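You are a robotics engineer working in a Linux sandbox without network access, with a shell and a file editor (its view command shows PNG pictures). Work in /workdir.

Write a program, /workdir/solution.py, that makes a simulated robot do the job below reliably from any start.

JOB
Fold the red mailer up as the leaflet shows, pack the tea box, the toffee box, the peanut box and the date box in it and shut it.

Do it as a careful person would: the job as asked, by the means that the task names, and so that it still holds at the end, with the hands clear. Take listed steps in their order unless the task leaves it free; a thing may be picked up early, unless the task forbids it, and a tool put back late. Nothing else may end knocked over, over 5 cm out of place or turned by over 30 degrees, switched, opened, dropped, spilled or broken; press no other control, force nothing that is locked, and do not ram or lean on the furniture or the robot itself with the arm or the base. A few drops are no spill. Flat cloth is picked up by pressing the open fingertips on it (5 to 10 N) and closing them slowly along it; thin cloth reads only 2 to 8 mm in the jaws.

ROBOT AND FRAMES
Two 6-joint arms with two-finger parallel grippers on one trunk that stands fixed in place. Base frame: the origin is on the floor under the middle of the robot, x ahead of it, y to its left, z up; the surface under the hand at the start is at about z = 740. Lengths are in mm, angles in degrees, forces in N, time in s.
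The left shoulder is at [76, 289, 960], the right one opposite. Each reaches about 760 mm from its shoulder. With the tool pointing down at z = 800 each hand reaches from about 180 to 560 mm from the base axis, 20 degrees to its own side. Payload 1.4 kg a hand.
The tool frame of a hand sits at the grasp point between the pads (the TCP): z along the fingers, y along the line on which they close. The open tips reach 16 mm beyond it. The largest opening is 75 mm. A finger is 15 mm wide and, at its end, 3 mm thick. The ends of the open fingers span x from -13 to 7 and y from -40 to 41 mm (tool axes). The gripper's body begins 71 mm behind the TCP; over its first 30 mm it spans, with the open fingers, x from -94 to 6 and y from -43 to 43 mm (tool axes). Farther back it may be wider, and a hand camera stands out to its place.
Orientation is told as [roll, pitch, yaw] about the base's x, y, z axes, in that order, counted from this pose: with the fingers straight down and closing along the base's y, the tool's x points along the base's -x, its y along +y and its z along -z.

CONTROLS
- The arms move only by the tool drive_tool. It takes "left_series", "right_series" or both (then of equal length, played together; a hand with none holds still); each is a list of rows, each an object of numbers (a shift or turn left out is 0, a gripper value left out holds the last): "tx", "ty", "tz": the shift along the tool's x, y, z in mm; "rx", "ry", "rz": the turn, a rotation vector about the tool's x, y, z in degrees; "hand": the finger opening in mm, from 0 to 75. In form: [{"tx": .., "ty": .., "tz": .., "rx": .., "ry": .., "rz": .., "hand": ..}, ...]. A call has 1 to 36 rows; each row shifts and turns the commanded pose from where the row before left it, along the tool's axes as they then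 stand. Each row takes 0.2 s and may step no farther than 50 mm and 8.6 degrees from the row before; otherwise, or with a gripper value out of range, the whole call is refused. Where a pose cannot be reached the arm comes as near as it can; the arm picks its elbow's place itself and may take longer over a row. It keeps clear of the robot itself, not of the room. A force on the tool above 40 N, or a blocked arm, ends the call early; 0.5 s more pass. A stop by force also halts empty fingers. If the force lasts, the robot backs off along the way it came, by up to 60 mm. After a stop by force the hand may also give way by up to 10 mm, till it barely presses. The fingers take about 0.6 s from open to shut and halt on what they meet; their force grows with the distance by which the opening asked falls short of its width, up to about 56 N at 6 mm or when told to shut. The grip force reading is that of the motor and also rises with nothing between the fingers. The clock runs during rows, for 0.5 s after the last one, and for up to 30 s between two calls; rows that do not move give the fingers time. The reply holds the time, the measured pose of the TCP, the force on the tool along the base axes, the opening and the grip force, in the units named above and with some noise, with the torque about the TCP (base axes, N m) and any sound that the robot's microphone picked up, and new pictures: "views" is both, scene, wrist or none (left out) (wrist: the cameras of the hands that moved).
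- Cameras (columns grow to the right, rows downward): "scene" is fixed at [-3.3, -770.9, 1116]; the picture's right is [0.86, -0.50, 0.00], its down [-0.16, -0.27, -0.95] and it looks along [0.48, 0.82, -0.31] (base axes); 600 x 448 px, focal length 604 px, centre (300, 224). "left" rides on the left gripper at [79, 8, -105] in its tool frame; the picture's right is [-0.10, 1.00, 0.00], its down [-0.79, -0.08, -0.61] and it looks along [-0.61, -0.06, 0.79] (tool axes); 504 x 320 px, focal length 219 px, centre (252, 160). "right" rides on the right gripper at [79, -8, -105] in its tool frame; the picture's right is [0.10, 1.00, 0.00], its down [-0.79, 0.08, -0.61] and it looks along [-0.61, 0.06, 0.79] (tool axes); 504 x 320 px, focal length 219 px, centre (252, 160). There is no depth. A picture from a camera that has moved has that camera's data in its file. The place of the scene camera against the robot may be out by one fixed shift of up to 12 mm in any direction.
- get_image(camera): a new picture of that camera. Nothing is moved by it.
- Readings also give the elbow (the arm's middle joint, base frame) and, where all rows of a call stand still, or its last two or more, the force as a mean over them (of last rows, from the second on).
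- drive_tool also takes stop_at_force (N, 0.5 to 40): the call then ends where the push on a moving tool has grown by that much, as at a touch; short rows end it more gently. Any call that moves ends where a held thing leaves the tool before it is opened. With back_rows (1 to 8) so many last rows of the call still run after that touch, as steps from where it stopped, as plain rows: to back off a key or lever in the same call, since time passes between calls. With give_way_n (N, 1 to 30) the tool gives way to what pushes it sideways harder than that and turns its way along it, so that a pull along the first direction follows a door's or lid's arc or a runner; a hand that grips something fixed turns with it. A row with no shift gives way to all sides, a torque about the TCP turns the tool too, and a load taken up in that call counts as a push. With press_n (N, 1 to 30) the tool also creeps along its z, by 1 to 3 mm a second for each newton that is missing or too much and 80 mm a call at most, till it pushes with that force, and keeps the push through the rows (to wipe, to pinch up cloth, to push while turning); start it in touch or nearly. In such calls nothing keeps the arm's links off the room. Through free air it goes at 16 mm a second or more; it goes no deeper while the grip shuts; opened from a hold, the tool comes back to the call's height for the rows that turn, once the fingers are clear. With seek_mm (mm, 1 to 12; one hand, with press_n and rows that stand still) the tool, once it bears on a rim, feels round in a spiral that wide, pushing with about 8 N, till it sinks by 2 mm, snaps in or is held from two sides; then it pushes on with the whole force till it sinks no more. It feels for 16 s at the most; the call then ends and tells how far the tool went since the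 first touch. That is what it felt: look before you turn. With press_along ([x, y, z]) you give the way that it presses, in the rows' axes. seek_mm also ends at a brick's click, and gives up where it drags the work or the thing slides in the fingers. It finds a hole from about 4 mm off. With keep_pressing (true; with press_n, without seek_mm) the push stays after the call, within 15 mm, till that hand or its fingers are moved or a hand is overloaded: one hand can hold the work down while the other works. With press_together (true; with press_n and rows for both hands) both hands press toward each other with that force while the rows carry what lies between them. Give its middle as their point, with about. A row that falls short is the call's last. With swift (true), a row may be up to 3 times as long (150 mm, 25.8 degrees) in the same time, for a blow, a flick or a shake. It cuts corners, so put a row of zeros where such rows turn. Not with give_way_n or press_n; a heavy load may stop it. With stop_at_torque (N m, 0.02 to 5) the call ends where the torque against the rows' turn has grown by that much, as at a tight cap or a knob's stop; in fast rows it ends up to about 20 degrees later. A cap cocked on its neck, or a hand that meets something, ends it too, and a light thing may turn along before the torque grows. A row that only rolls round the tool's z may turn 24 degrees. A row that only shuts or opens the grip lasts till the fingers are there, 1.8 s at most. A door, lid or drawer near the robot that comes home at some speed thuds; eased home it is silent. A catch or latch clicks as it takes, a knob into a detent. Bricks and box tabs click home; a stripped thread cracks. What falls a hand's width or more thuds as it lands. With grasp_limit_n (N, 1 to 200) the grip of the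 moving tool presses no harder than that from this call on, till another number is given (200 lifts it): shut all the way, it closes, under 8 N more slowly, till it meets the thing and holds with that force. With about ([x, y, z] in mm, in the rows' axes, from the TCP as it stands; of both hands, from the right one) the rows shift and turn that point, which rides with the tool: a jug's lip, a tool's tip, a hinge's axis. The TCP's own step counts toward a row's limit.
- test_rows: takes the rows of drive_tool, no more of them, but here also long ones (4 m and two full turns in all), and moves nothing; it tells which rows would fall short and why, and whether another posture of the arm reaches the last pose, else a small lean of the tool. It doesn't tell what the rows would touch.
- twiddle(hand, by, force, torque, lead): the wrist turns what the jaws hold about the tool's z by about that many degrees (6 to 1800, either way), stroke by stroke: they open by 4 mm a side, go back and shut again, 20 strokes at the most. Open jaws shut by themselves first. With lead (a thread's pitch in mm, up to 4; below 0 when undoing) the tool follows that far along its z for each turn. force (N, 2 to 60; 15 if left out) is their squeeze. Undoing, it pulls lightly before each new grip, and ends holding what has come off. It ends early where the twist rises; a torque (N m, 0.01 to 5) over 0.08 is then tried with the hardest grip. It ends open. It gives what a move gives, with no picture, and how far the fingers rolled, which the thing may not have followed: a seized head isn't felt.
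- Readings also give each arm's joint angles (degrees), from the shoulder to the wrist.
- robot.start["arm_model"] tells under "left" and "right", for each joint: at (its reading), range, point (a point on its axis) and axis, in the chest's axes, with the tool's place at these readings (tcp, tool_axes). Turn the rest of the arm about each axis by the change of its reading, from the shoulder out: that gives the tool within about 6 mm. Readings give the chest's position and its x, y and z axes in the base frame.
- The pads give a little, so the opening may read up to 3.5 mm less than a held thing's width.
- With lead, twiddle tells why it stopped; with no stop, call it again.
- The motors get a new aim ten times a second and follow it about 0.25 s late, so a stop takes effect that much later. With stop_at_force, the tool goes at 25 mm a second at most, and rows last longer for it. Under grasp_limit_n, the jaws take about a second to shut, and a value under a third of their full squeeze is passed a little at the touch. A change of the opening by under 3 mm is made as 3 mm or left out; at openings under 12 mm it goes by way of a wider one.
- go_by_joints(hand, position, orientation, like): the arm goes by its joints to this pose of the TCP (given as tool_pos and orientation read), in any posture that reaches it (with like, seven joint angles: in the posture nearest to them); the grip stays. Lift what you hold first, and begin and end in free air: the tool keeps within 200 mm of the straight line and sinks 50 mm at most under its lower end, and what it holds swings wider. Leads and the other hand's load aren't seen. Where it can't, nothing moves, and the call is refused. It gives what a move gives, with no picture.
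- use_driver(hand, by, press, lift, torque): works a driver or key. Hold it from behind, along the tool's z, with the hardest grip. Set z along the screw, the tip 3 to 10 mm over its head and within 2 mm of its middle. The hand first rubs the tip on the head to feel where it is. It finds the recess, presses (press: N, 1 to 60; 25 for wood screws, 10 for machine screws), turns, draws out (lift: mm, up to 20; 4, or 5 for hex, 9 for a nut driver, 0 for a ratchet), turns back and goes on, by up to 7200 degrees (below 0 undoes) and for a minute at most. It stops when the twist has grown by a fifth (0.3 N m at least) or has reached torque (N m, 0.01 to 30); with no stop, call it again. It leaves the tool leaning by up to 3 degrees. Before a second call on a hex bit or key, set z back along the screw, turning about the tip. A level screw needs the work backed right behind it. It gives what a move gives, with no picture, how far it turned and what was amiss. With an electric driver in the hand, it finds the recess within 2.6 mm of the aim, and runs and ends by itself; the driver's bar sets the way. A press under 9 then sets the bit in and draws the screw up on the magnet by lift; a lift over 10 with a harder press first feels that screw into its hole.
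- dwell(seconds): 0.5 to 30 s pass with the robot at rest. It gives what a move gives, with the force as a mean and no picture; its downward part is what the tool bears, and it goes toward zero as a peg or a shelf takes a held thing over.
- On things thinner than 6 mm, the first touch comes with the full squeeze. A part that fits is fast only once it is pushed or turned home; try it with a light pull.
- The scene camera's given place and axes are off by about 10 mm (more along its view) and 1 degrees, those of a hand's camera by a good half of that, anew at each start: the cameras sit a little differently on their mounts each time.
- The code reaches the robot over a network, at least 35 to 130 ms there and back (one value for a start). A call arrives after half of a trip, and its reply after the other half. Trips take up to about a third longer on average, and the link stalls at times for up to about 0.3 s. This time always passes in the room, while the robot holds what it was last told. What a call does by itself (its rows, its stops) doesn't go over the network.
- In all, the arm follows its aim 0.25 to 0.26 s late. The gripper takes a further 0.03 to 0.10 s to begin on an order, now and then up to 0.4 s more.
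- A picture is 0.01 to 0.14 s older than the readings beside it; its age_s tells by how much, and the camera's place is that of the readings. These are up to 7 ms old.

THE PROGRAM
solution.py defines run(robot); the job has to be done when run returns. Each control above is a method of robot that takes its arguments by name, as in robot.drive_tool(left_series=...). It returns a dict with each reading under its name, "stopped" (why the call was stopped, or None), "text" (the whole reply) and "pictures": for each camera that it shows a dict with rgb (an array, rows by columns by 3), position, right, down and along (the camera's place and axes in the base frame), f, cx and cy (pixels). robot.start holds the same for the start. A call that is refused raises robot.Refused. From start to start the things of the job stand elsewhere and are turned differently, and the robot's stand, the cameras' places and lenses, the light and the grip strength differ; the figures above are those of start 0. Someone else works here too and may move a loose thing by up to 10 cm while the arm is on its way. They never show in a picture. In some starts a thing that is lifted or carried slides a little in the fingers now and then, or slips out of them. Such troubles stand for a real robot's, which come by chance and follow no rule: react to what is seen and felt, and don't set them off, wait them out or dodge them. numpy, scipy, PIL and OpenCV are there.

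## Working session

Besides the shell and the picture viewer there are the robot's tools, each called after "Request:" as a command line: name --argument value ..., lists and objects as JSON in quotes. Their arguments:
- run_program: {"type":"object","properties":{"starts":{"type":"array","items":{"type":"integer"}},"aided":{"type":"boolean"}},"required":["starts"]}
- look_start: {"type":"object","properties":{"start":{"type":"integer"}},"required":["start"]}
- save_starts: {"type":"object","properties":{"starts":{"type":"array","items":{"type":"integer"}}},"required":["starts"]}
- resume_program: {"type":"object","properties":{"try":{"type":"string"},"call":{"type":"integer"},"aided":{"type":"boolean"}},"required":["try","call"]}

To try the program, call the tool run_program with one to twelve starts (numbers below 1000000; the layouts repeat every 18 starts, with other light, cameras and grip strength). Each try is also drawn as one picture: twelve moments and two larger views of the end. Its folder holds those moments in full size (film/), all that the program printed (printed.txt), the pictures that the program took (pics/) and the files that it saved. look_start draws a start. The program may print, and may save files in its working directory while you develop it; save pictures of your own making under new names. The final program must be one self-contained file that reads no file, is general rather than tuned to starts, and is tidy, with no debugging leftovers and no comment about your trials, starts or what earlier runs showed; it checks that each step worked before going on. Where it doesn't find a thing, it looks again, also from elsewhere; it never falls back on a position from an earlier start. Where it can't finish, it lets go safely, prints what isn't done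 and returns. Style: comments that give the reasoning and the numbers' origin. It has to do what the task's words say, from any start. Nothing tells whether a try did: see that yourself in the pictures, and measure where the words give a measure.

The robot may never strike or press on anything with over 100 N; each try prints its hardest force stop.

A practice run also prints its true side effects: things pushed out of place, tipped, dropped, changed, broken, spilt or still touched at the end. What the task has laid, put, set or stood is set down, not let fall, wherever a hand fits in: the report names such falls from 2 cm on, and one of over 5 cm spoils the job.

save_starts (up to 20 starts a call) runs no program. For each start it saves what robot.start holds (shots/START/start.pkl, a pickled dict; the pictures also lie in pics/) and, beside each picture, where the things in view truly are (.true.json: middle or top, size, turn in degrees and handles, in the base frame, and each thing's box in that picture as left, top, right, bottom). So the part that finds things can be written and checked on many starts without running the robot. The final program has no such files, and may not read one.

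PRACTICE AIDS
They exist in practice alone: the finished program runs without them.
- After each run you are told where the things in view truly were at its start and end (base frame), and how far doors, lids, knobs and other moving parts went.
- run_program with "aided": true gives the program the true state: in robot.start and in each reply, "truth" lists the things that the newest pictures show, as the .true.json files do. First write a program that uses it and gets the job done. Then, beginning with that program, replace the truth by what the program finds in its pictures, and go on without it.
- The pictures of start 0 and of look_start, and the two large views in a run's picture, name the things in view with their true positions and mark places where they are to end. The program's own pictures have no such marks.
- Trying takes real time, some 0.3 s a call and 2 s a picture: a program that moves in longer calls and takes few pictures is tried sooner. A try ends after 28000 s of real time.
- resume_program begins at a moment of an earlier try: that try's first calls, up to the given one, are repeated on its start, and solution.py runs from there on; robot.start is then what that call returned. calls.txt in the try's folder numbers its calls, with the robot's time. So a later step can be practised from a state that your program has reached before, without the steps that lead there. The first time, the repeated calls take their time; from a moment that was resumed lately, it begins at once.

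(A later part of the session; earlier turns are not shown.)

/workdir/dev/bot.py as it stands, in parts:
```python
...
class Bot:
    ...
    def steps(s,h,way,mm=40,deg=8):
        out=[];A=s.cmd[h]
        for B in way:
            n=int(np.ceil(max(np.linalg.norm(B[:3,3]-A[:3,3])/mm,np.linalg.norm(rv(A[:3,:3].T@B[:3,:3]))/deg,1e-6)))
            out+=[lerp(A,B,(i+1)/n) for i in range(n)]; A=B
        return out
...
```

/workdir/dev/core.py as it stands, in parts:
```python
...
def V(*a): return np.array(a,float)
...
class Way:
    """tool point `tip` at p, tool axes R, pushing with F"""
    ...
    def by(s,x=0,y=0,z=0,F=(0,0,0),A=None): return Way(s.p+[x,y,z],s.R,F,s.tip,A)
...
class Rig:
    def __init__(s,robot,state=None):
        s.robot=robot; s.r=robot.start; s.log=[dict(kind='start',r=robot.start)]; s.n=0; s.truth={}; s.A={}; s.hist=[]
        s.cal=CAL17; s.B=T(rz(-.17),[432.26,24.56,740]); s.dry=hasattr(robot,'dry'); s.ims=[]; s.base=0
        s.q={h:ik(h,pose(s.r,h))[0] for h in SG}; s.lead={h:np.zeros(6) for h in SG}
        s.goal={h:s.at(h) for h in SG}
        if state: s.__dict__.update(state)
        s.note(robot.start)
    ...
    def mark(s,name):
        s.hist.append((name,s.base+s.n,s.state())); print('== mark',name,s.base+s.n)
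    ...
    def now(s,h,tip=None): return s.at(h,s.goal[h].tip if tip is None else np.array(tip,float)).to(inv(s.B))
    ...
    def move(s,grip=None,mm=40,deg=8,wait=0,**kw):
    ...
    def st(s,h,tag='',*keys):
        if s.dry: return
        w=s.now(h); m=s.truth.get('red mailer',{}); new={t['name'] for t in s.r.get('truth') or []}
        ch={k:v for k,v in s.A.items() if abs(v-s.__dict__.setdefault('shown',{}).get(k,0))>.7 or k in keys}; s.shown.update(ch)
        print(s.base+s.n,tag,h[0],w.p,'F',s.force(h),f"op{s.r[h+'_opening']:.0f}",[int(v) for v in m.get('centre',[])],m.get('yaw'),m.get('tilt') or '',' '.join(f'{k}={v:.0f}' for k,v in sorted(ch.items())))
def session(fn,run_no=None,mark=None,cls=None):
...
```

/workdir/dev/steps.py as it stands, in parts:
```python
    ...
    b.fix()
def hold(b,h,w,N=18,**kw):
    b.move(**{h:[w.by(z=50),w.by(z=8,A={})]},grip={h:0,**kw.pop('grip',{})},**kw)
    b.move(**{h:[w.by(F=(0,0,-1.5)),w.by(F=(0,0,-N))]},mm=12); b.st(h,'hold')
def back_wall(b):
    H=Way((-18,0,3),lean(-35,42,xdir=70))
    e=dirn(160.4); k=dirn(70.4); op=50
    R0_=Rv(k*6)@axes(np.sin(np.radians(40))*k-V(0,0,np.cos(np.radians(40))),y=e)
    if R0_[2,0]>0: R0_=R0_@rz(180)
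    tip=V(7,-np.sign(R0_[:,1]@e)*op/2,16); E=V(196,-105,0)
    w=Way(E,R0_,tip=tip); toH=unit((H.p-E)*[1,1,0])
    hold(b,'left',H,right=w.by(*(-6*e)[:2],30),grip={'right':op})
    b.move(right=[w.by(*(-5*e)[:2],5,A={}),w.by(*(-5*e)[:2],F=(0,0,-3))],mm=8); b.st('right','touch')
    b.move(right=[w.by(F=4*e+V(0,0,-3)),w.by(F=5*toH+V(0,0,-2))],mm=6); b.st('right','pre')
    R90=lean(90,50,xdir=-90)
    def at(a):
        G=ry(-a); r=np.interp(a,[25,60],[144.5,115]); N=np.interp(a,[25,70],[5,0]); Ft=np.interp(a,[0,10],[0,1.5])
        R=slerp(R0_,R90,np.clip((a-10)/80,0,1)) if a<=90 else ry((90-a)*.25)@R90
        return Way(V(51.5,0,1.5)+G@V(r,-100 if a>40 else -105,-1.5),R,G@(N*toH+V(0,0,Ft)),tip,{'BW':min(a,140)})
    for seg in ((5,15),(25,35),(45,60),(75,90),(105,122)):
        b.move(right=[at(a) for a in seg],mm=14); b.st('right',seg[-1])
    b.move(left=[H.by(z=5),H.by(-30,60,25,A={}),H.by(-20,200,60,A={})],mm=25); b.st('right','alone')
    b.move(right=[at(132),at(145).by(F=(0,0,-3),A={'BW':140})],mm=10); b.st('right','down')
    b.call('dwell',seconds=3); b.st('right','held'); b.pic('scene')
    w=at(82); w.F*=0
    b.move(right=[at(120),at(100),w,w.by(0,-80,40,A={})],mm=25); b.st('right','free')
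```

```bash
cd /workdir && ./o
```

```text
== mark canon 2
# {} [-18.   0.  11.] 
# {} [ 200.7 -106.7    5. ] l.f-0-base:-2
# {'BW': 5} [ 195.6 -105.    12.6] l.f-0-base:-2 r.f-0-RLW:0
# {'BW': 15} [ 191.5 -105.    37.5] l.f-0-base:-2 r.f-0-RLW:0
# {'BW': 25} [ 183.1 -105.    61.2] l.f-0-base:-2 r.f-0-RLW:0
# {'BW': 35} [ 163.8 -105.    78.3] l.f-0-base:-2 r.f-0-RLW:-5
# {'BW': 45} [ 142.8 -100.    90.7] l.f-0-base:-2 r.f-0-RLW:-5
# {'BW': 60} [ 110.3 -100.   100.3] l.f-0-base:-2 r.f-0-RLW:-5
# {'BW': 75} [  82.7 -100.   112.2] l.f-0-base:-2 r.f-1-RLW:-6
# {'BW': 90} [  53.  -100.   116.5] l.f-0-base:-2 r.f-1-RLW:0
# {'BW': 105} [  23.2 -100.   113. ] l.f-0-base:-2 r.f-0-RLW:0
# {'BW': 122} [  -8.2 -100.    99.8] l.f-0-base:-2 r.f-0-RLW:0
# {} [-48.  60.  28.] 
# {} [-38. 200.  63.] 
# {'BW': 132} [ -24.3 -100.    88. ] r.f-0-RLW:0
# {'BW': 140} [ -41.8 -100.    68.7] r.f-0-RLW:-10
# {'BW': 120} [  -4.7 -100.   101.8] r.f-0-RLW:0
# {'BW': 100} [  33. -100.  115.] r.f-0-RLW:0
# {'BW': 82} [  69.  -100.   115.2] r.f-0-RLW:-4
# {} [  69.  -180.   155.2] 
== mark back 16
== mark end 16
```

```bash
cd /workdir && sed -i "s/s.dry=hasattr(robot,'dry')/s.dry=type(robot).__name__=='Fake'/" dev/core.py
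```

```text
(no output)
```

Request:
run_program --starts '[17]' --aided true

```text
start 17: the program ran to its end; ended at 37 s after 16 calls; force stops 0; side effects: none; picture: runs/023_start17/film.png
truly, at the start (base frame, mm): red mailer middle [432.0, 25.0, 741.0], turned -90.0 degrees; tea box middle [442.0, 459.0, 749.0], turned -10.0 degrees; red mailer inside top [436.0, 25.0, 743.0], turned -90.0 degrees; toffee box middle [561.0, 333.0, 749.0], turned 17.0 degrees; peanut box middle [483.0, -364.0, 749.0], turned -113.0 degrees; date box middle [665.0, -302.0, 749.0], turned 169.0 degrees; red mailer left front ear middle [352.0, 137.0, 741.0], turned to -0.0 degrees (shut 90.0, open 0.0); red mailer front wall middle [351.0, 25.0, 741.0], turned to 0.0 degrees (shut 90.0, open 0.0); red mailer left outer wall middle [433.0, 149.0, 741.0], turned to -0.0 degrees (shut 90.0, open 0.0); red mailer left wall top middle [433.0, 182.0, 741.0], turned to -0.0 degrees (shut 90.0, open 0.0); red mailer left inner wall middle [433.0, 215.0, 741.0], turned to -0.0 degrees (shut 90.0, open 0.0); red mailer left back ear middle [513.0, 137.0, 741.0], turned to 0.0 degrees (shut 90.0, open 0.0); red mailer right front ear middle [351.0, -88.0, 741.0], turned to -0.0 degrees (shut 90.0, open 0.0); red mailer back wall middle [514.0, 24.0, 741.0], turned to -0.0 degrees (shut 90.0, open 0.0); red mailer right outer wall middle [432.0, -99.0, 741.0], turned to -0.0 degrees (shut 90.0, open 0.0); red mailer left lid wing middle [595.0, 128.0, 741.0], turned to 0.0 degrees (shut 90.0, open 0.0)
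truly, at the end (base frame, mm): red mailer middle [412.0, 5.0, 742.0], turned -90.0 degrees; tea box middle [442.0, 459.0, 749.0], turned -10.0 degrees; red mailer inside top [416.0, 5.0, 743.0], turned -90.0 degrees; toffee box middle [561.0, 333.0, 749.0], turned 17.0 degrees; peanut box middle [483.0, -364.0, 749.0], turned -113.0 degrees; date box middle [665.0, -302.0, 749.0], turned 169.0 degrees; red mailer left inner wall middle [411.0, 196.0, 742.0], turned to -0.0 degrees (shut 90.0, open 0.0); red mailer left wall top middle [412.0, 163.0, 742.0], turned to -0.0 degrees (shut 90.0, open 0.0); red mailer left outer wall middle [412.0, 129.0, 742.0], turned to 0.0 degrees (shut 90.0, open 0.0); red mailer left front ear middle [331.0, 118.0, 742.0], turned to 0.0 degrees (shut 90.0, open 0.0); red mailer right inner wall middle [412.0, -186.0, 742.0], turned to -0.0 degrees (shut 90.0, open 0.0); red mailer left back ear middle [492.0, 118.0, 742.0], turned to 0.0 degrees (shut 90.0, open 0.0); red mailer right wall top middle [412.0, -153.0, 742.0], turned to -0.0 degrees (shut 90.0, open 0.0); red mailer right outer wall middle [412.0, -119.0, 742.0], turned to 0.0 degrees (shut 90.0, open 0.0); red mailer right back ear middle [493.0, -107.0, 742.0], turned to 0.0 degrees (shut 90.0, open 0.0); red mailer right front ear middle [332.0, -107.0, 742.0], turned to 0.0 degrees (shut 90.0, open 0.0)
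truly, parts that move: red mailer left front ear turns from 90 (shut) to 0 (open) degrees: -0 at the start, -0 to -0 on the way, 0 at the end; red mailer front wall turns from 90 (shut) to 0 (open) degrees: 0 at the start, 0 to 0 on the way, 0 at the end; red mailer left outer wall turns from 90 (shut) to 0 (open) degrees: -0 at the start, -0 to -0 on the way, 0 at the end; red mailer left wall top turns from 90 (shut) to 0 (open) degrees: -0 at the start, -0 to -0 on the way, -0 at the end; red mailer left inner wall turns from 90 (shut) to 0 (open) degrees: -0 at the start, -0 to -0 on the way, -0 at the end; red mailer left back ear turns from 90 (shut) to 0 (open) degrees: 0 at the start, 0 to 0 on the way, 0 at the end; red mailer right front ear turns from 90 (shut) to 0 (open) degrees: -0 at the start, -0 to -0 on the way, 0 at the end; red mailer back wall turns from 90 (shut) to 0 (open) degrees: -0 at the start, -0 to -0 on the way, -0 at the end
```

```bash
cd /workdir && ./o
```

```text
2 dragged l [ 24.2 -22.8  33.3] F [-0.3 -0.2  0.1] op0 [411, 7, 742] -90.0  
== mark canon 2
4 hold l [-23.9   5.1  -1.6] F [  0.9  -0.2 -18.5] op0 [412, 5, 741] -90.0  
5 touch r [ 195.  -106.9   -2.6] F [-0.  -0.3 -1.5] op50 [412, 5, 741] -90.0  
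6 pre r [177.3 -97.3  -1.4] F [-1.7  1.9 -4. ] op50 [412, 5, 741] -90.0  
7 15 r [151.5 -90.5  26.3] F [ 0.2  0.8 -1.1] op50 [412, 5, 741] -90.0  
8 35 r [128.5 -94.5  65. ] F [-0.   0.  -0.2] op50 [412, 5, 741] -90.0  
9 60 r [ 96.  -98.   94.8] F [-0.   0.4 -0.5] op50 [412, 5, 741] -90.0  
10 90 r [ 41.4 -98.4 112.3] F [-0.1 -0.4  0.2] op50 [412, 5, 741] -90.0  
11 122 r [ -21.6 -102.5   91.3] F [ 0.7  1.  -1.5] op50 [412, 5, 741] -90.0  
12 alone r [ -22.5 -103.3   90.6] F [ 0.2  0.5 -0.7] op50 [412, 5, 742] -90.0  
13 down r [ -56.7 -109.5   52.9] F [ 0.9  1.1 -1.7] op50 [412, 5, 742] -90.0  
14 held r [ -56.8 -109.4   53. ] F [ 0.9  0.9 -1.5] op50 [412, 5, 742] -90.0  
16 free r [  68.9 -180.5  154.2] F [-0.1  0.2 -0.5] op50 [412, 5, 742] -90.0  
== mark back 16
== mark end 16
```

```bash
cd /workdir && python3 - <<'E'
s=open('dev/steps.py').read()
s=s.replace("""def hold(b,h,w,N=18,**kw):
    b.move(**{h:[w.by(z=50),w.by(z=8,A={})]},grip={h:0,**kw.pop('grip',{})},**kw)
    b.move(**{h:[w.by(F=(0,0,-1.5)),w.by(F=(0,0,-N))]},mm=12); b.st(h,'hold')
""","""def hold(b,h,w,N=18,**kw):
    b.move(**{h:[w.by(z=50),w.by(z=10,A={})]},grip={h:0,**kw.pop('grip',{})},**kw)
    b.move(**{h:[w.by(z=-4),w.by(z=-2,F=(0,0,-N))]},mm=10); b.st(h,'hold')
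def engage(b,h,w,e,gap=8):
    s=w.by(*(-gap*e)[:2])
    b.move(**{h:[s.by(z=8,A={}),s.by(z=2),s.by(z=-6)]},mm=8); b.st(h,'touch')
    z=b.now(h).p[2] if not b.dry else 0
    b.move(**{h:[s.by(z=z,F=e+V(0,0,-3)),w.by(*(3*e)[:2],z,F=2.5*e+V(0,0,-3))]},mm=5); b.st(h,'slide')
    d=b.now(h).p-w.p
    return (d@e)*e+V(0,0,d[2]) if not b.dry else V(0,0,0)
""")
a=s.index("    b.move(right=[w.by(*(-5*e)[:2],5"); c=s.index("    R90=")
s=s[:a]+"""    d=engage(b,'right',w,e)
    b.move(right=[w.by(*d,F=5*toH+V(0,0,-2))],mm=6); b.st('right','pre')
"""+s[c:]
s=s.replace("return Way(V(51.5,0,1.5)+G@","return Way(d+V(51.5,0,1.5)+G@").replace("w.by(*(-6*e)[:2],30)","w.by(*(-8*e)[:2],30)")
open('dev/steps.py','w').write(s)
E
cat > solution.py <<'E'
import sys; sys.path.insert(0,'/workdir/dev')
from steps import *
def f(b):
    back_wall(b); b.mark('back')
run=session(f,23,'canon')
E
./dry | grep -v '^#'
```

```text
dry time 31
```

Request:
resume_program --try "023_start17" --call 2 --aided true

```text
start 17: the program ran to its end; ended at 38 s after 15 calls; force stops 0; side effects: none; picture: runs/024_start17/film.png
truly, at the start (base frame, mm): red mailer middle [432.0, 25.0, 741.0], turned -90.0 degrees; tea box middle [442.0, 459.0, 749.0], turned -10.0 degrees; red mailer inside top [436.0, 25.0, 743.0], turned -90.0 degrees; toffee box middle [561.0, 333.0, 749.0], turned 17.0 degrees; peanut box middle [483.0, -364.0, 749.0], turned -113.0 degrees; date box middle [665.0, -302.0, 749.0], turned 169.0 degrees; red mailer left front ear middle [352.0, 137.0, 741.0], turned to -0.0 degrees (shut 90.0, open 0.0); red mailer front wall middle [351.0, 25.0, 741.0], turned to 0.0 degrees (shut 90.0, open 0.0); red mailer left outer wall middle [433.0, 149.0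, 741.0], turned to -0.0 degrees (shut 90.0, open 0.0); red mailer left wall top middle [433.0, 182.0, 741.0], turned to -0.0 degrees (shut 90.0, open 0.0); red mailer left inner wall middle [433.0, 215.0, 741.0], turned to -0.0 degrees (shut 90.0, open 0.0); red mailer left back ear middle [513.0, 137.0, 741.0], turned to 0.0 degrees (shut 90.0, open 0.0); red mailer right front ear middle [351.0, -88.0, 741.0], turned to -0.0 degrees (shut 90.0, open 0.0); red mailer back wall middle [514.0, 24.0, 741.0], turned to -0.0 degrees (shut 90.0, open 0.0); red mailer right outer wall middle [432.0, -99.0, 741.0], turned to -0.0 degrees (shut 90.0, open 0.0); red mailer left lid wing middle [595.0, 128.0, 741.0], turned to 0.0 degrees (shut 90.0, open 0.0)
truly, at the end (base frame, mm): red mailer middle [414.0, 4.0, 747.0], turned -90.0 degrees; tea box middle [442.0, 459.0, 749.0], turned -10.0 degrees; red mailer inside top [419.0, 4.0, 748.0], turned -90.0 degrees; toffee box middle [561.0, 333.0, 749.0], turned 17.0 degrees; peanut box middle [483.0, -364.0, 749.0], turned -113.0 degrees; date box middle [665.0, -302.0, 749.0], turned 169.0 degrees; red mailer left inner wall middle [414.0, 195.0, 747.0], turned to -0.0 degrees (shut 90.0, open 0.0); red mailer left wall top middle [414.0, 162.0, 747.0], turned to -0.0 degrees (shut 90.0, open 0.0); red mailer left front ear middle [334.0, 116.0, 756.0], turned to 0.0 degrees (shut 90.0, open 0.0); red mailer left outer wall middle [414.0, 128.0, 747.0], turned to 0.0 degrees (shut 90.0, open 0.0); red mailer right inner wall middle [415.0, -187.0, 747.0], turned to -0.0 degrees (shut 90.0, open 0.0); red mailer right wall top middle [415.0, -154.0, 747.0], turned to -0.0 degrees (shut 90.0, open 0.0); red mailer right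 outer wall middle [415.0, -120.0, 747.0], turned to 0.0 degrees (shut 90.0, open 0.0); red mailer left back ear middle [494.0, 117.0, 742.0], turned to 0.0 degrees (shut 90.0, open 0.0); red mailer right back ear middle [495.0, -108.0, 742.0], turned to 0.0 degrees (shut 90.0, open 0.0); red mailer right front ear middle [335.0, -109.0, 756.0], turned to 0.0 degrees (shut 90.0, open 0.0)
truly, parts that move: red mailer left front ear turns from 90 (shut) to 0 (open) degrees: -0 at the start, -0 to -0 on the way, 0 at the end; red mailer front wall turns from 90 (shut) to 0 (open) degrees: 0 at the start, 0 to 0 on the way, 0 at the end; red mailer left outer wall turns from 90 (shut) to 0 (open) degrees: -0 at the start, -0 to -0 on the way, 0 at the end; red mailer left wall top turns from 90 (shut) to 0 (open) degrees: -0 at the start, -0 to -0 on the way, -0 at the end; red mailer left inner wall turns from 90 (shut) to 0 (open) degrees: -0 at the start, -0 to -0 on the way, -0 at the end; red mailer left back ear turns from 90 (shut) to 0 (open) degrees: 0 at the start, 0 to 0 on the way, 0 at the end; red mailer right front ear turns from 90 (shut) to 0 (open) degrees: -0 at the start, -0 to -0 on the way, 0 at the end; red mailer back wall turns from 90 (shut) to 0 (open) degrees: -0 at the start, -0 to 24.9 on the way, 7.5 at the end
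```

```bash
cd /workdir && ./o
```

```text
4 hold l [-21.5   1.4  -1.3] F [  1.6  -0.4 -19.9] op0 [414, 4, 741] -90.0  
5 touch r [ 202.6 -107.6   -4.5] F [ 0.1 -0.   0.1] op50 [414, 4, 741] -90.0  
6 slide r [ 198.3 -104.7   -4.6] F [-2.9  0.9 -3.2] op50 [414, 4, 741] -90.0  
7 pre r [ 196.5 -104.    -5.5] F [-4.3  2.  -1.7] op50 [414, 4, 741] -90.0  
8 15 r [ 193.1 -104.    33.3] F [-5.1  1.7  0.7] op50 [414, 4, 741] -90.0  BW=10 LID=7 RLW=5
9 35 r [ 173.7 -104.8   77.1] F [-5.   1.2 -0.2] op50 [414, 4, 741] -90.0  BW=25 LID=12 RLW=8
10 60 r [104.8 -98.3  89.6] F [-1.2 -0.1  0. ] op50 [414, 4, 741] -90.0  BW=8 RLW=0
11 90 r [  42.3 -100.4  107.4] F [ 0.   0.1 -0.5] op50 [414, 4, 741] -90.0  
12 122 r [ -19.8 -102.2   86.8] F [ 0.3  0.2 -0.4] op50 [414, 4, 741] -90.0  
13 alone r [ -19.8 -102.5   86.5] F [ 0.2  0.1 -0.4] op50 [414, 4, 747] -90.0 6 
14 down r [ -55.  -110.5   48.9] F [ 0.8  1.  -1.5] op50 [414, 4, 747] -90.0 6 
15 held r [ -55.1 -110.5   48.9] F [ 0.8  1.  -1.5] op50 [414, 4, 747] -90.0 6 
17 free r [  71.2 -180.7  151.3] F [ 0.2  0.2 -0.5] op50 [414, 4, 747] -90.0 6 
== mark back 17
== mark end 17
```

```bash
cd /workdir && python3 - <<'E'
s=open('dev/steps.py').read()
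s=s.replace("""    for seg in ((5,15),(25,35),(45,60)""","""    b.move(right=[at(a) for a in (5,15,25,34)],mm=14); b.st('right','first')
    b.move(right=[at(a) for a in (25,15)]+[at(10).by(),at(10).by(*(-10*e))],mm=20); b.st('right','set')
    b.move(right=[w.by(*(d-10*e)),w.by(*(d+[0,0,2]),F=5*toH)],mm=10); b.st('right','again')
    for seg in ((5,15),(25,35),(45,60)""")
open('dev/steps.py','w').write(s)
E
./dry | grep -v '^#'
```

```text
dry time 37
```

Request:
resume_program --try "023_start17" --call 2 --aided true

```text
start 17: the program ran to its end; ended at 45 s after 18 calls; force stops 0; side effects: none; picture: runs/025_start17/film.png
truly, at the start (base frame, mm): red mailer middle [432.0, 25.0, 741.0], turned -90.0 degrees; tea box middle [442.0, 459.0, 749.0], turned -10.0 degrees; red mailer inside top [436.0, 25.0, 743.0], turned -90.0 degrees; toffee box middle [561.0, 333.0, 749.0], turned 17.0 degrees; peanut box middle [483.0, -364.0, 749.0], turned -113.0 degrees; date box middle [665.0, -302.0, 749.0], turned 169.0 degrees; red mailer left front ear middle [352.0, 137.0, 741.0], turned to -0.0 degrees (shut 90.0, open 0.0); red mailer front wall middle [351.0, 25.0, 741.0], turned to 0.0 degrees (shut 90.0, open 0.0); red mailer left outer wall middle [433.0, 149.0, 741.0], turned to -0.0 degrees (shut 90.0, open 0.0); red mailer left wall top middle [433.0, 182.0, 741.0], turned to -0.0 degrees (shut 90.0, open 0.0); red mailer left inner wall middle [433.0, 215.0, 741.0], turned to -0.0 degrees (shut 90.0, open 0.0); red mailer left back ear middle [513.0, 137.0, 741.0], turned to 0.0 degrees (shut 90.0, open 0.0); red mailer right front ear middle [351.0, -88.0, 741.0], turned to -0.0 degrees (shut 90.0, open 0.0); red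 mailer back wall middle [514.0, 24.0, 741.0], turned to -0.0 degrees (shut 90.0, open 0.0); red mailer right outer wall middle [432.0, -99.0, 741.0], turned to -0.0 degrees (shut 90.0, open 0.0); red mailer left lid wing middle [595.0, 128.0, 741.0], turned to 0.0 degrees (shut 90.0, open 0.0)
truly, at the end (base frame, mm): red mailer middle [404.0, 5.0, 742.0], turned -97.0 degrees; tea box middle [442.0, 459.0, 749.0], turned -10.0 degrees; red mailer inside top [408.0, 5.0, 743.0], turned -97.0 degrees; toffee box middle [561.0, 333.0, 749.0], turned 17.0 degrees; peanut box middle [483.0, -364.0, 749.0], turned -113.0 degrees; date box middle [665.0, -302.0, 749.0], turned 169.0 degrees; red mailer right lid wing middle [465.0, -107.0, 850.0], turned to 1.5 degrees (shut 90.0, open 0.0); red mailer left inner wall middle [427.0, 195.0, 742.0], turned to 0.0 degrees (shut 90.0, open 0.0); red mailer left wall top middle [423.0, 162.0, 742.0], turned to 0.0 degrees (shut 90.0, open 0.0); red mailer left front ear middle [337.0, 127.0, 742.0], turned to 0.0 degrees (shut 90.0, open 0.0); red mailer left outer wall middle [419.0, 128.0, 742.0], turned to 0.0 degrees (shut 90.0, open 0.0); red mailer right back ear middle [448.0, -113.0, 770.0], turned to -1.1 degrees (shut 90.0, open 0.0); red mailer left back ear middle [475.0, 110.0, 770.0], turned to -1.1 degrees (shut 90.0, open 0.0); red mailer left lid wing middle [491.0, 100.0, 850.0], turned to 0.0 degrees (shut 90.0, open 0.0); red mailer tuck flap middle [493.0, -6.0, 925.0], turned to 0.0 degrees (shut 90.0, open 0.0); red mailer right inner wall middle [381.0, -184.0, 741.0], turned to 0.0 degrees (shut 90.0, open 0.0)
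truly, parts that move: red mailer left front ear turns from 90 (shut) to 0 (open) degrees: -0 at the start, -0 to -0 on the way, 0 at the end; red mailer front wall turns from 90 (shut) to 0 (open) degrees: 0 at the start, 0 to 0 on the way, 0 at the end; red mailer left outer wall turns from 90 (shut) to 0 (open) degrees: -0 at the start, -0 to -0 on the way, 0 at the end; red mailer left wall top turns from 90 (shut) to 0 (open) degrees: -0 at the start, -0 to -0 on the way, 0 at the end; red mailer left inner wall turns from 90 (shut) to 0 (open) degrees: -0 at the start, -0 to -0 on the way, 0 at the end; red mailer left back ear turns from 90 (shut) to 0 (open) degrees: 0 at the start, -1.1 to 0 on the way, -1.1 at the end; red mailer right front ear turns from 90 (shut) to 0 (open) degrees: -0 at the start, -0 to -0 on the way, 0 at the end; red mailer back wall turns from 90 (shut) to 0 (open) degrees: -0 at the start, -0 to 122.3 on the way, 122.3 at the end
```

```bash
cd /workdir && ./o
```

```text
4 hold l [-19.8   1.1  -1.4] F [  0.3   0.  -18.3] op0 [415, 3, 741] -90.0  
5 touch r [ 202.7 -109.1   -4.3] F [ 0.   0.2 -0.1] op50 [415, 3, 741] -90.0  
6 slide r [ 198.9 -105.3   -4.5] F [-3.1  0.9 -3.4] op50 [415, 3, 741] -90.0  
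7 pre r [ 197.1 -104.8   -5.3] F [-4.9  1.7 -0.9] op50 [415, 3, 741] -90.0  
8 first r [ 176.1 -105.6   73.7] F [-4.7  1.6 -0.5] op50 [415, 3, 741] -90.0  BW=24 LID=12 RLW=9
9 set r [ 206.1 -109.1   19.6] F [-0.3 -0.2  0.4] op50 [415, 3, 741] -90.0  BW=6 LID=0 RLW=1
10 again r [ 197.3 -103.4   -1.1] F [-3.9  2.1 -1.4] op50 [415, 3, 741] -90.0  BW=4 LID=-1 RLW=0
11 15 r [ 192.  -104.    33.3] F [-4.4  2.  -0.3] op50 [415, 3, 741] -90.0  BW=14 LID=4 RLW=4
12 35 r [ 172.9 -104.5   76.4] F [-4.5  1.4 -1.2] op50 [415, 3, 741] -90.0  BW=28 LID=12 RLW=6
13 60 r [ 134.7 -104.2  111.5] F [-2.9  2.1 -3.4] op50 [415, 3, 741] -90.0  BW=51
14 90 r [  67.1 -100.9  125.4] F [-2.8  0.4 -1.4] op50 [415, 3, 741] -90.0  BW=81 LID=10 RLW=4
15 122 r [  -7.9 -100.9   93.9] F [-0.5  0.6 -2. ] op50 [415, 3, 741] -90.0  BW=122 LID=7
16 alone r [  -8.  -100.9   93.9] F [-0.3  0.8 -2.2] op50 [413, 3, 742] -92.0  LID=5
17 down r [ -37.9 -100.6   66.1] F [ 0.1  0.2 -3.3] op50 [410, 2, 742] -94.0  LID=10 RBE=-2 RLW=8
18 held r [ -37.9 -100.6   66.2] F [ 0.2  0.3 -3.4] op50 [410, 2, 742] -94.0  LID=9 RBE=-4
20 free r [  71.2 -181.   150.6] F [-0.3 -0.2  0.5] op50 [404, 5, 742] -97.0  LBE=-1 RBE=-1
== mark back 20
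== mark end 20
```

```bash
cd /workdir; ls; ls dev tmp runs; cat solution.py; cat dev/core.py
```

```text
dev
dry
o
p
pics
runs
shots
solution.py
start0
tmp
dev:
__pycache__
bot.py
core.py
geo.py
kin.py
mont.py
steps.py

runs:
002_start17
003_start17
004_start17
005_start17
006_start17
007_start17
008_start17
009_start17
010_start17
011_start17
012_start17
013_start17
014_start17
015_start17
016_start17
017_start17
018_start17
019_start17
020_start17
021_start17
022_start17
023_start17
024_start17
025_start17

tmp:
al.pkl
fit.py
g1.py
g2.py
g3.py
g4.py
gr.py
half.py
hist.pkl
lag.py
leaf.png
leaf.py
log.pkl
m.png
m2.png
out.txt
piv.py
poses.npy
rect.py
rect2.py
scenes0.png
scenes1.png
state.pkl
stiff.py
t1.py
top.py
import sys; sys.path.insert(0,'/workdir/dev')
from steps import *
def f(b):
    back_wall(b); b.mark('back')
run=session(f,23,'canon')
import pickle, time, os, sys, glob
import numpy as np
from kin import *
np.set_printoptions(precision=1,suppress=True,linewidth=170)
KP=np.radians([80,80,80,10,10,10.])*1000
STICK=np.array([.12,.42,.28,.22,.24,.18])
CAL17={'left':np.array([1.0,0.0,0.3,-0.9,2.27,1.03]),'right':np.array([0.97,1.3,-1.7,1.1,2.57,-3.05])}
TIP=np.array([2,0,16.])
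KNOWN={'arm_model','stopped','text','clock','chest position','chest axes','truth','pictures'}|{h+'_'+k for h in SG for k in ['tool_pos','orientation','wrist_force','mean force','torque','opening','grip_force','joint angles','elbow']}|{h+" joints allow a turn about the tool's z of" for h in SG}
def V(*a): return np.array(a,float)
def dirn(az): return V(np.cos(np.radians(az)),np.sin(np.radians(az)),0)
def axes(z,x=None,y=None):
    z=unit(z)
    if x is not None: x=unit(x-z*(x@z)); y=np.cross(z,x)
    else: y=unit(y-z*(y@z)); x=np.cross(y,z)
    return np.array([x,y,z]).T
def lean(az,tilt,xdir=None,ydir=None):
    z=rz(az)@ry(-tilt)@V(0,0,-1)
    return axes(z,x=dirn(xdir)) if xdir is not None else axes(z,y=dirn(ydir))
def slerp(A,B,t): return A@Rv(t*rv(A.T@B))
class Way:
    """tool point `tip` at p, tool axes R, pushing with F"""
    def __init__(s,p,R,F=(0,0,0),tip=TIP,A=None):
        s.p=np.array(p,float); s.R=R; s.F=np.array(F,float); s.tip=np.array(tip,float); s.A=A
    @property
    def M(s): return T(s.R,s.p-s.R@s.tip)
    def to(s,B): return Way(B[:3,:3]@s.p+B[:3,3],B[:3,:3]@s.R,B[:3,:3]@s.F,s.tip,s.A)
    def by(s,x=0,y=0,z=0,F=(0,0,0),A=None): return Way(s.p+[x,y,z],s.R,F,s.tip,A)
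    def mirror(s):
        m=np.diag([1.,-1,1]); A=s.A and {({'L':'R','R':'L'}.get(k[0],k[0])+k[1:] if len(k)==3 and k!='LID' else k):v for k,v in s.A.items()}
        return Way(m@s.p,m@s.R@m,m@s.F,m@s.tip,A)
    def mix(s,o,t): return Way(s.p+t*(o.p-s.p),slerp(s.R,o.R,t),s.F+t*(o.F-s.F),s.tip+t*(o.tip-s.tip))
OTHER={'left':'right','right':'left'}
class Rig:
    def __init__(s,robot,state=None):
        s.robot=robot; s.r=robot.start; s.log=[dict(kind='start',r=robot.start)]; s.n=0; s.truth={}; s.A={}; s.hist=[]
        s.cal=CAL17; s.B=T(rz(-.17),[432.26,24.56,740]); s.dry=type(robot).__name__=='Fake'; s.ims=[]; s.base=0
        s.q={h:ik(h,pose(s.r,h))[0] for h in SG}; s.lead={h:np.zeros(6) for h in SG}
        s.goal={h:s.at(h) for h in SG}
        if state: s.__dict__.update(state)
        s.note(robot.start)
    def state(s): return pickle.loads(pickle.dumps({k:getattr(s,k) for k in ('q','lead','goal','B','A','cal')}))
    def save(s):
        pickle.dump(s.log,open('log.pkl','wb')); pickle.dump(s.hist,open('hist.pkl','wb'))
    def mark(s,name):
        s.hist.append((name,s.base+s.n,s.state())); print('== mark',name,s.base+s.n)
    def note(s,r):
        for t in r.get('truth') or []:
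            k=t['name'].replace('red mailer ',''); s.truth[k]=t
            if 'now' in t: s.A['LID' if k=='lid' else ''.join(w[0] for w in k.split()).upper()]=t['now']
    def call(s,name,**kw):
        r=getattr(s.robot,name)(**kw); s.n+=1
        if 'left_tool_pos' in r: s.r=r
        s.note(r); s.log.append(dict(kind=name,kw=kw,r=r,q=dict(s.q),B=s.B,state=s.r if 'left_tool_pos' not in r else None))
        return r
    def pic(s,cam): return s.call('get_image',camera=cam)['pictures'][cam]
    def fix(s):
        m=s.truth.get('red mailer')
        if m and not s.dry: s.B=T(rz(m['yaw']+90),[*m['centre'][:2],740])
    def qread(s,h): return ik(h,pose(s.r,h))[0]
    def at(s,h,tip=TIP):
        M=fk(h,s.qread(h)+s.cal[h]); return Way(M[:3,:3]@tip+M[:3,3],M[:3,:3],tip=tip)
    def now(s,h,tip=None): return s.at(h,s.goal[h].tip if tip is None else np.array(tip,float)).to(inv(s.B))
    def want(s,h): return s.goal[h].to(inv(s.B))
    def force(s,h):
        q=s.qread(h); tau=(s.q[h]-q-s.lead[h])*KP; W=1/(STICK*KP)
        return s.B[:3,:3].T@np.linalg.lstsq(jac(h,q+s.cal[h],s.goal[h].tip)[:3].T*W[:,None],tau*W,rcond=None)[0]
    def joints(s,h,w):
        q,over=ik(h,w.M); c=q-s.cal[h]+jac(h,q,w.tip)[:3].T@w.F/KP
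        if over>0 or (c<LIM[:,0]+1).any() or (c>LIM[:,1]-1).any() or c[2]<A2+4: raise Exception(f'reach {h} {w.to(inv(s.B)).p} {c} {over}')
        return c
    def move(s,grip=None,mm=40,deg=8,wait=0,**kw):
        Q={}; P={}
        for h in SG:
            if h not in kw: continue
            ws=kw.pop(h); ws=ws if isinstance(ws,list) else [ws]; P[h]=ws
            a=s.goal[h]; qs=[s.joints(h,a)]
            for w in ws:
                w=w.to(s.B); D=inv(fk(h,qs[-1]))@fk(h,s.joints(h,w))
                n=int(np.ceil(max(np.linalg.norm(D[:3,3])/mm,np.linalg.norm(rv(D[:3,:3]))/deg,.01)))
                qs+=[s.joints(h,a.mix(w,(i+1)/n)) for i in range(n)]; a=w
            Q[h]=np.array(qs); s.goal[h]=a
        for h in grip or {}:
            if h not in Q: Q[h]=np.array([s.joints(h,s.goal[h])]*2)
        if s.dry: s.drycheck(P,grip or {})
        N=max(len(q) for q in Q.values())-1; rows={}
        for h,q in Q.items():
            t=np.r_[np.linspace(0,len(q)-1,N+1),[len(q)]*wait]; q=np.array([np.interp(t,np.arange(len(q)),c) for c in q.T]).T; rows[h]=[]
            for a,c in zip(q,q[1:]):
                s.lead[h]=np.clip(s.lead[h]+2*(c-a),-STICK,STICK); D=inv(fk(h,s.q[h]))@fk(h,c+s.lead[h]); s.q[h]=c+s.lead[h]
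                row=dict(zip(('tx','ty','tz','rx','ry','rz'),map(float,[*D[:3,3],*rv(D[:3,:3])])))
                k=max(np.linalg.norm(D[:3,3])/50,np.linalg.norm(rv(D[:3,:3]))/8.6)
                if k>1: raise Exception(f'row too long {k}')
                if grip and h in grip: row['hand']=float(grip[h])
                rows[h].append(row)
        for k in range(0,N+wait,36):
            r=s.call('drive_tool',**{h+'_series':R[k:k+36] for h,R in rows.items()},**kw)
            odd=[k for k in r if k not in KNOWN]
            if r['stopped'] or odd: print('   !',r['stopped'],{k:str(r[k])[:150] for k in odd})
            if r['stopped'] or any('out of reach' in k for k in odd): raise Exception('stopped')
        return r
    def drycheck(s,P,grip):
        import geo
        for h,ws in P.items():
            for w in ws:
                if w.A is None: continue
                s.A.update(w.A); H={k:((w if k==h else s.want(k)).M,grip.get(k,s.r[k+'_opening'])) for k in SG}
                m=geo.check(s.B,s.A,H); print('#',w.A,w.p,m); s.ims.append((s.B,dict(s.A),H,str(w.A)))
    def st(s,h,tag='',*keys):
        if s.dry: return
        w=s.now(h); m=s.truth.get('red mailer',{}); new={t['name'] for t in s.r.get('truth') or []}
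        ch={k:v for k,v in s.A.items() if abs(v-s.__dict__.setdefault('shown',{}).get(k,0))>.7 or k in keys}; s.shown.update(ch)
        print(s.base+s.n,tag,h[0],w.p,'F',s.force(h),f"op{s.r[h+'_opening']:.0f}",[int(v) for v in m.get('centre',[])],m.get('yaw'),m.get('tilt') or '',' '.join(f'{k}={v:.0f}' for k,v in sorted(ch.items())))
def session(fn,run_no=None,mark=None,cls=None):
    def run(robot):
        import traceback
        old=sys.stdout; sys.stdout=open('out.txt','w',buffering=1); st=None; base=0
        if run_no:
            _,base,st=[e for e in pickle.load(open(glob.glob(f'/workdir/runs/{run_no:03d}_*')[0]+'/hist.pkl','rb')) if e[0]==mark][-1]
        b=(cls or Rig)(robot,st); b.base=base; robot_b.append(b)
        try: fn(b)
        except Exception as e: print('Exception',e,[f'{f.name}:{f.lineno}' for f in traceback.extract_tb(e.__traceback__)[1:]])
        finally:
            b.mark('end'); b.save(); sys.stdout=old
    return run
robot_b=[]
```

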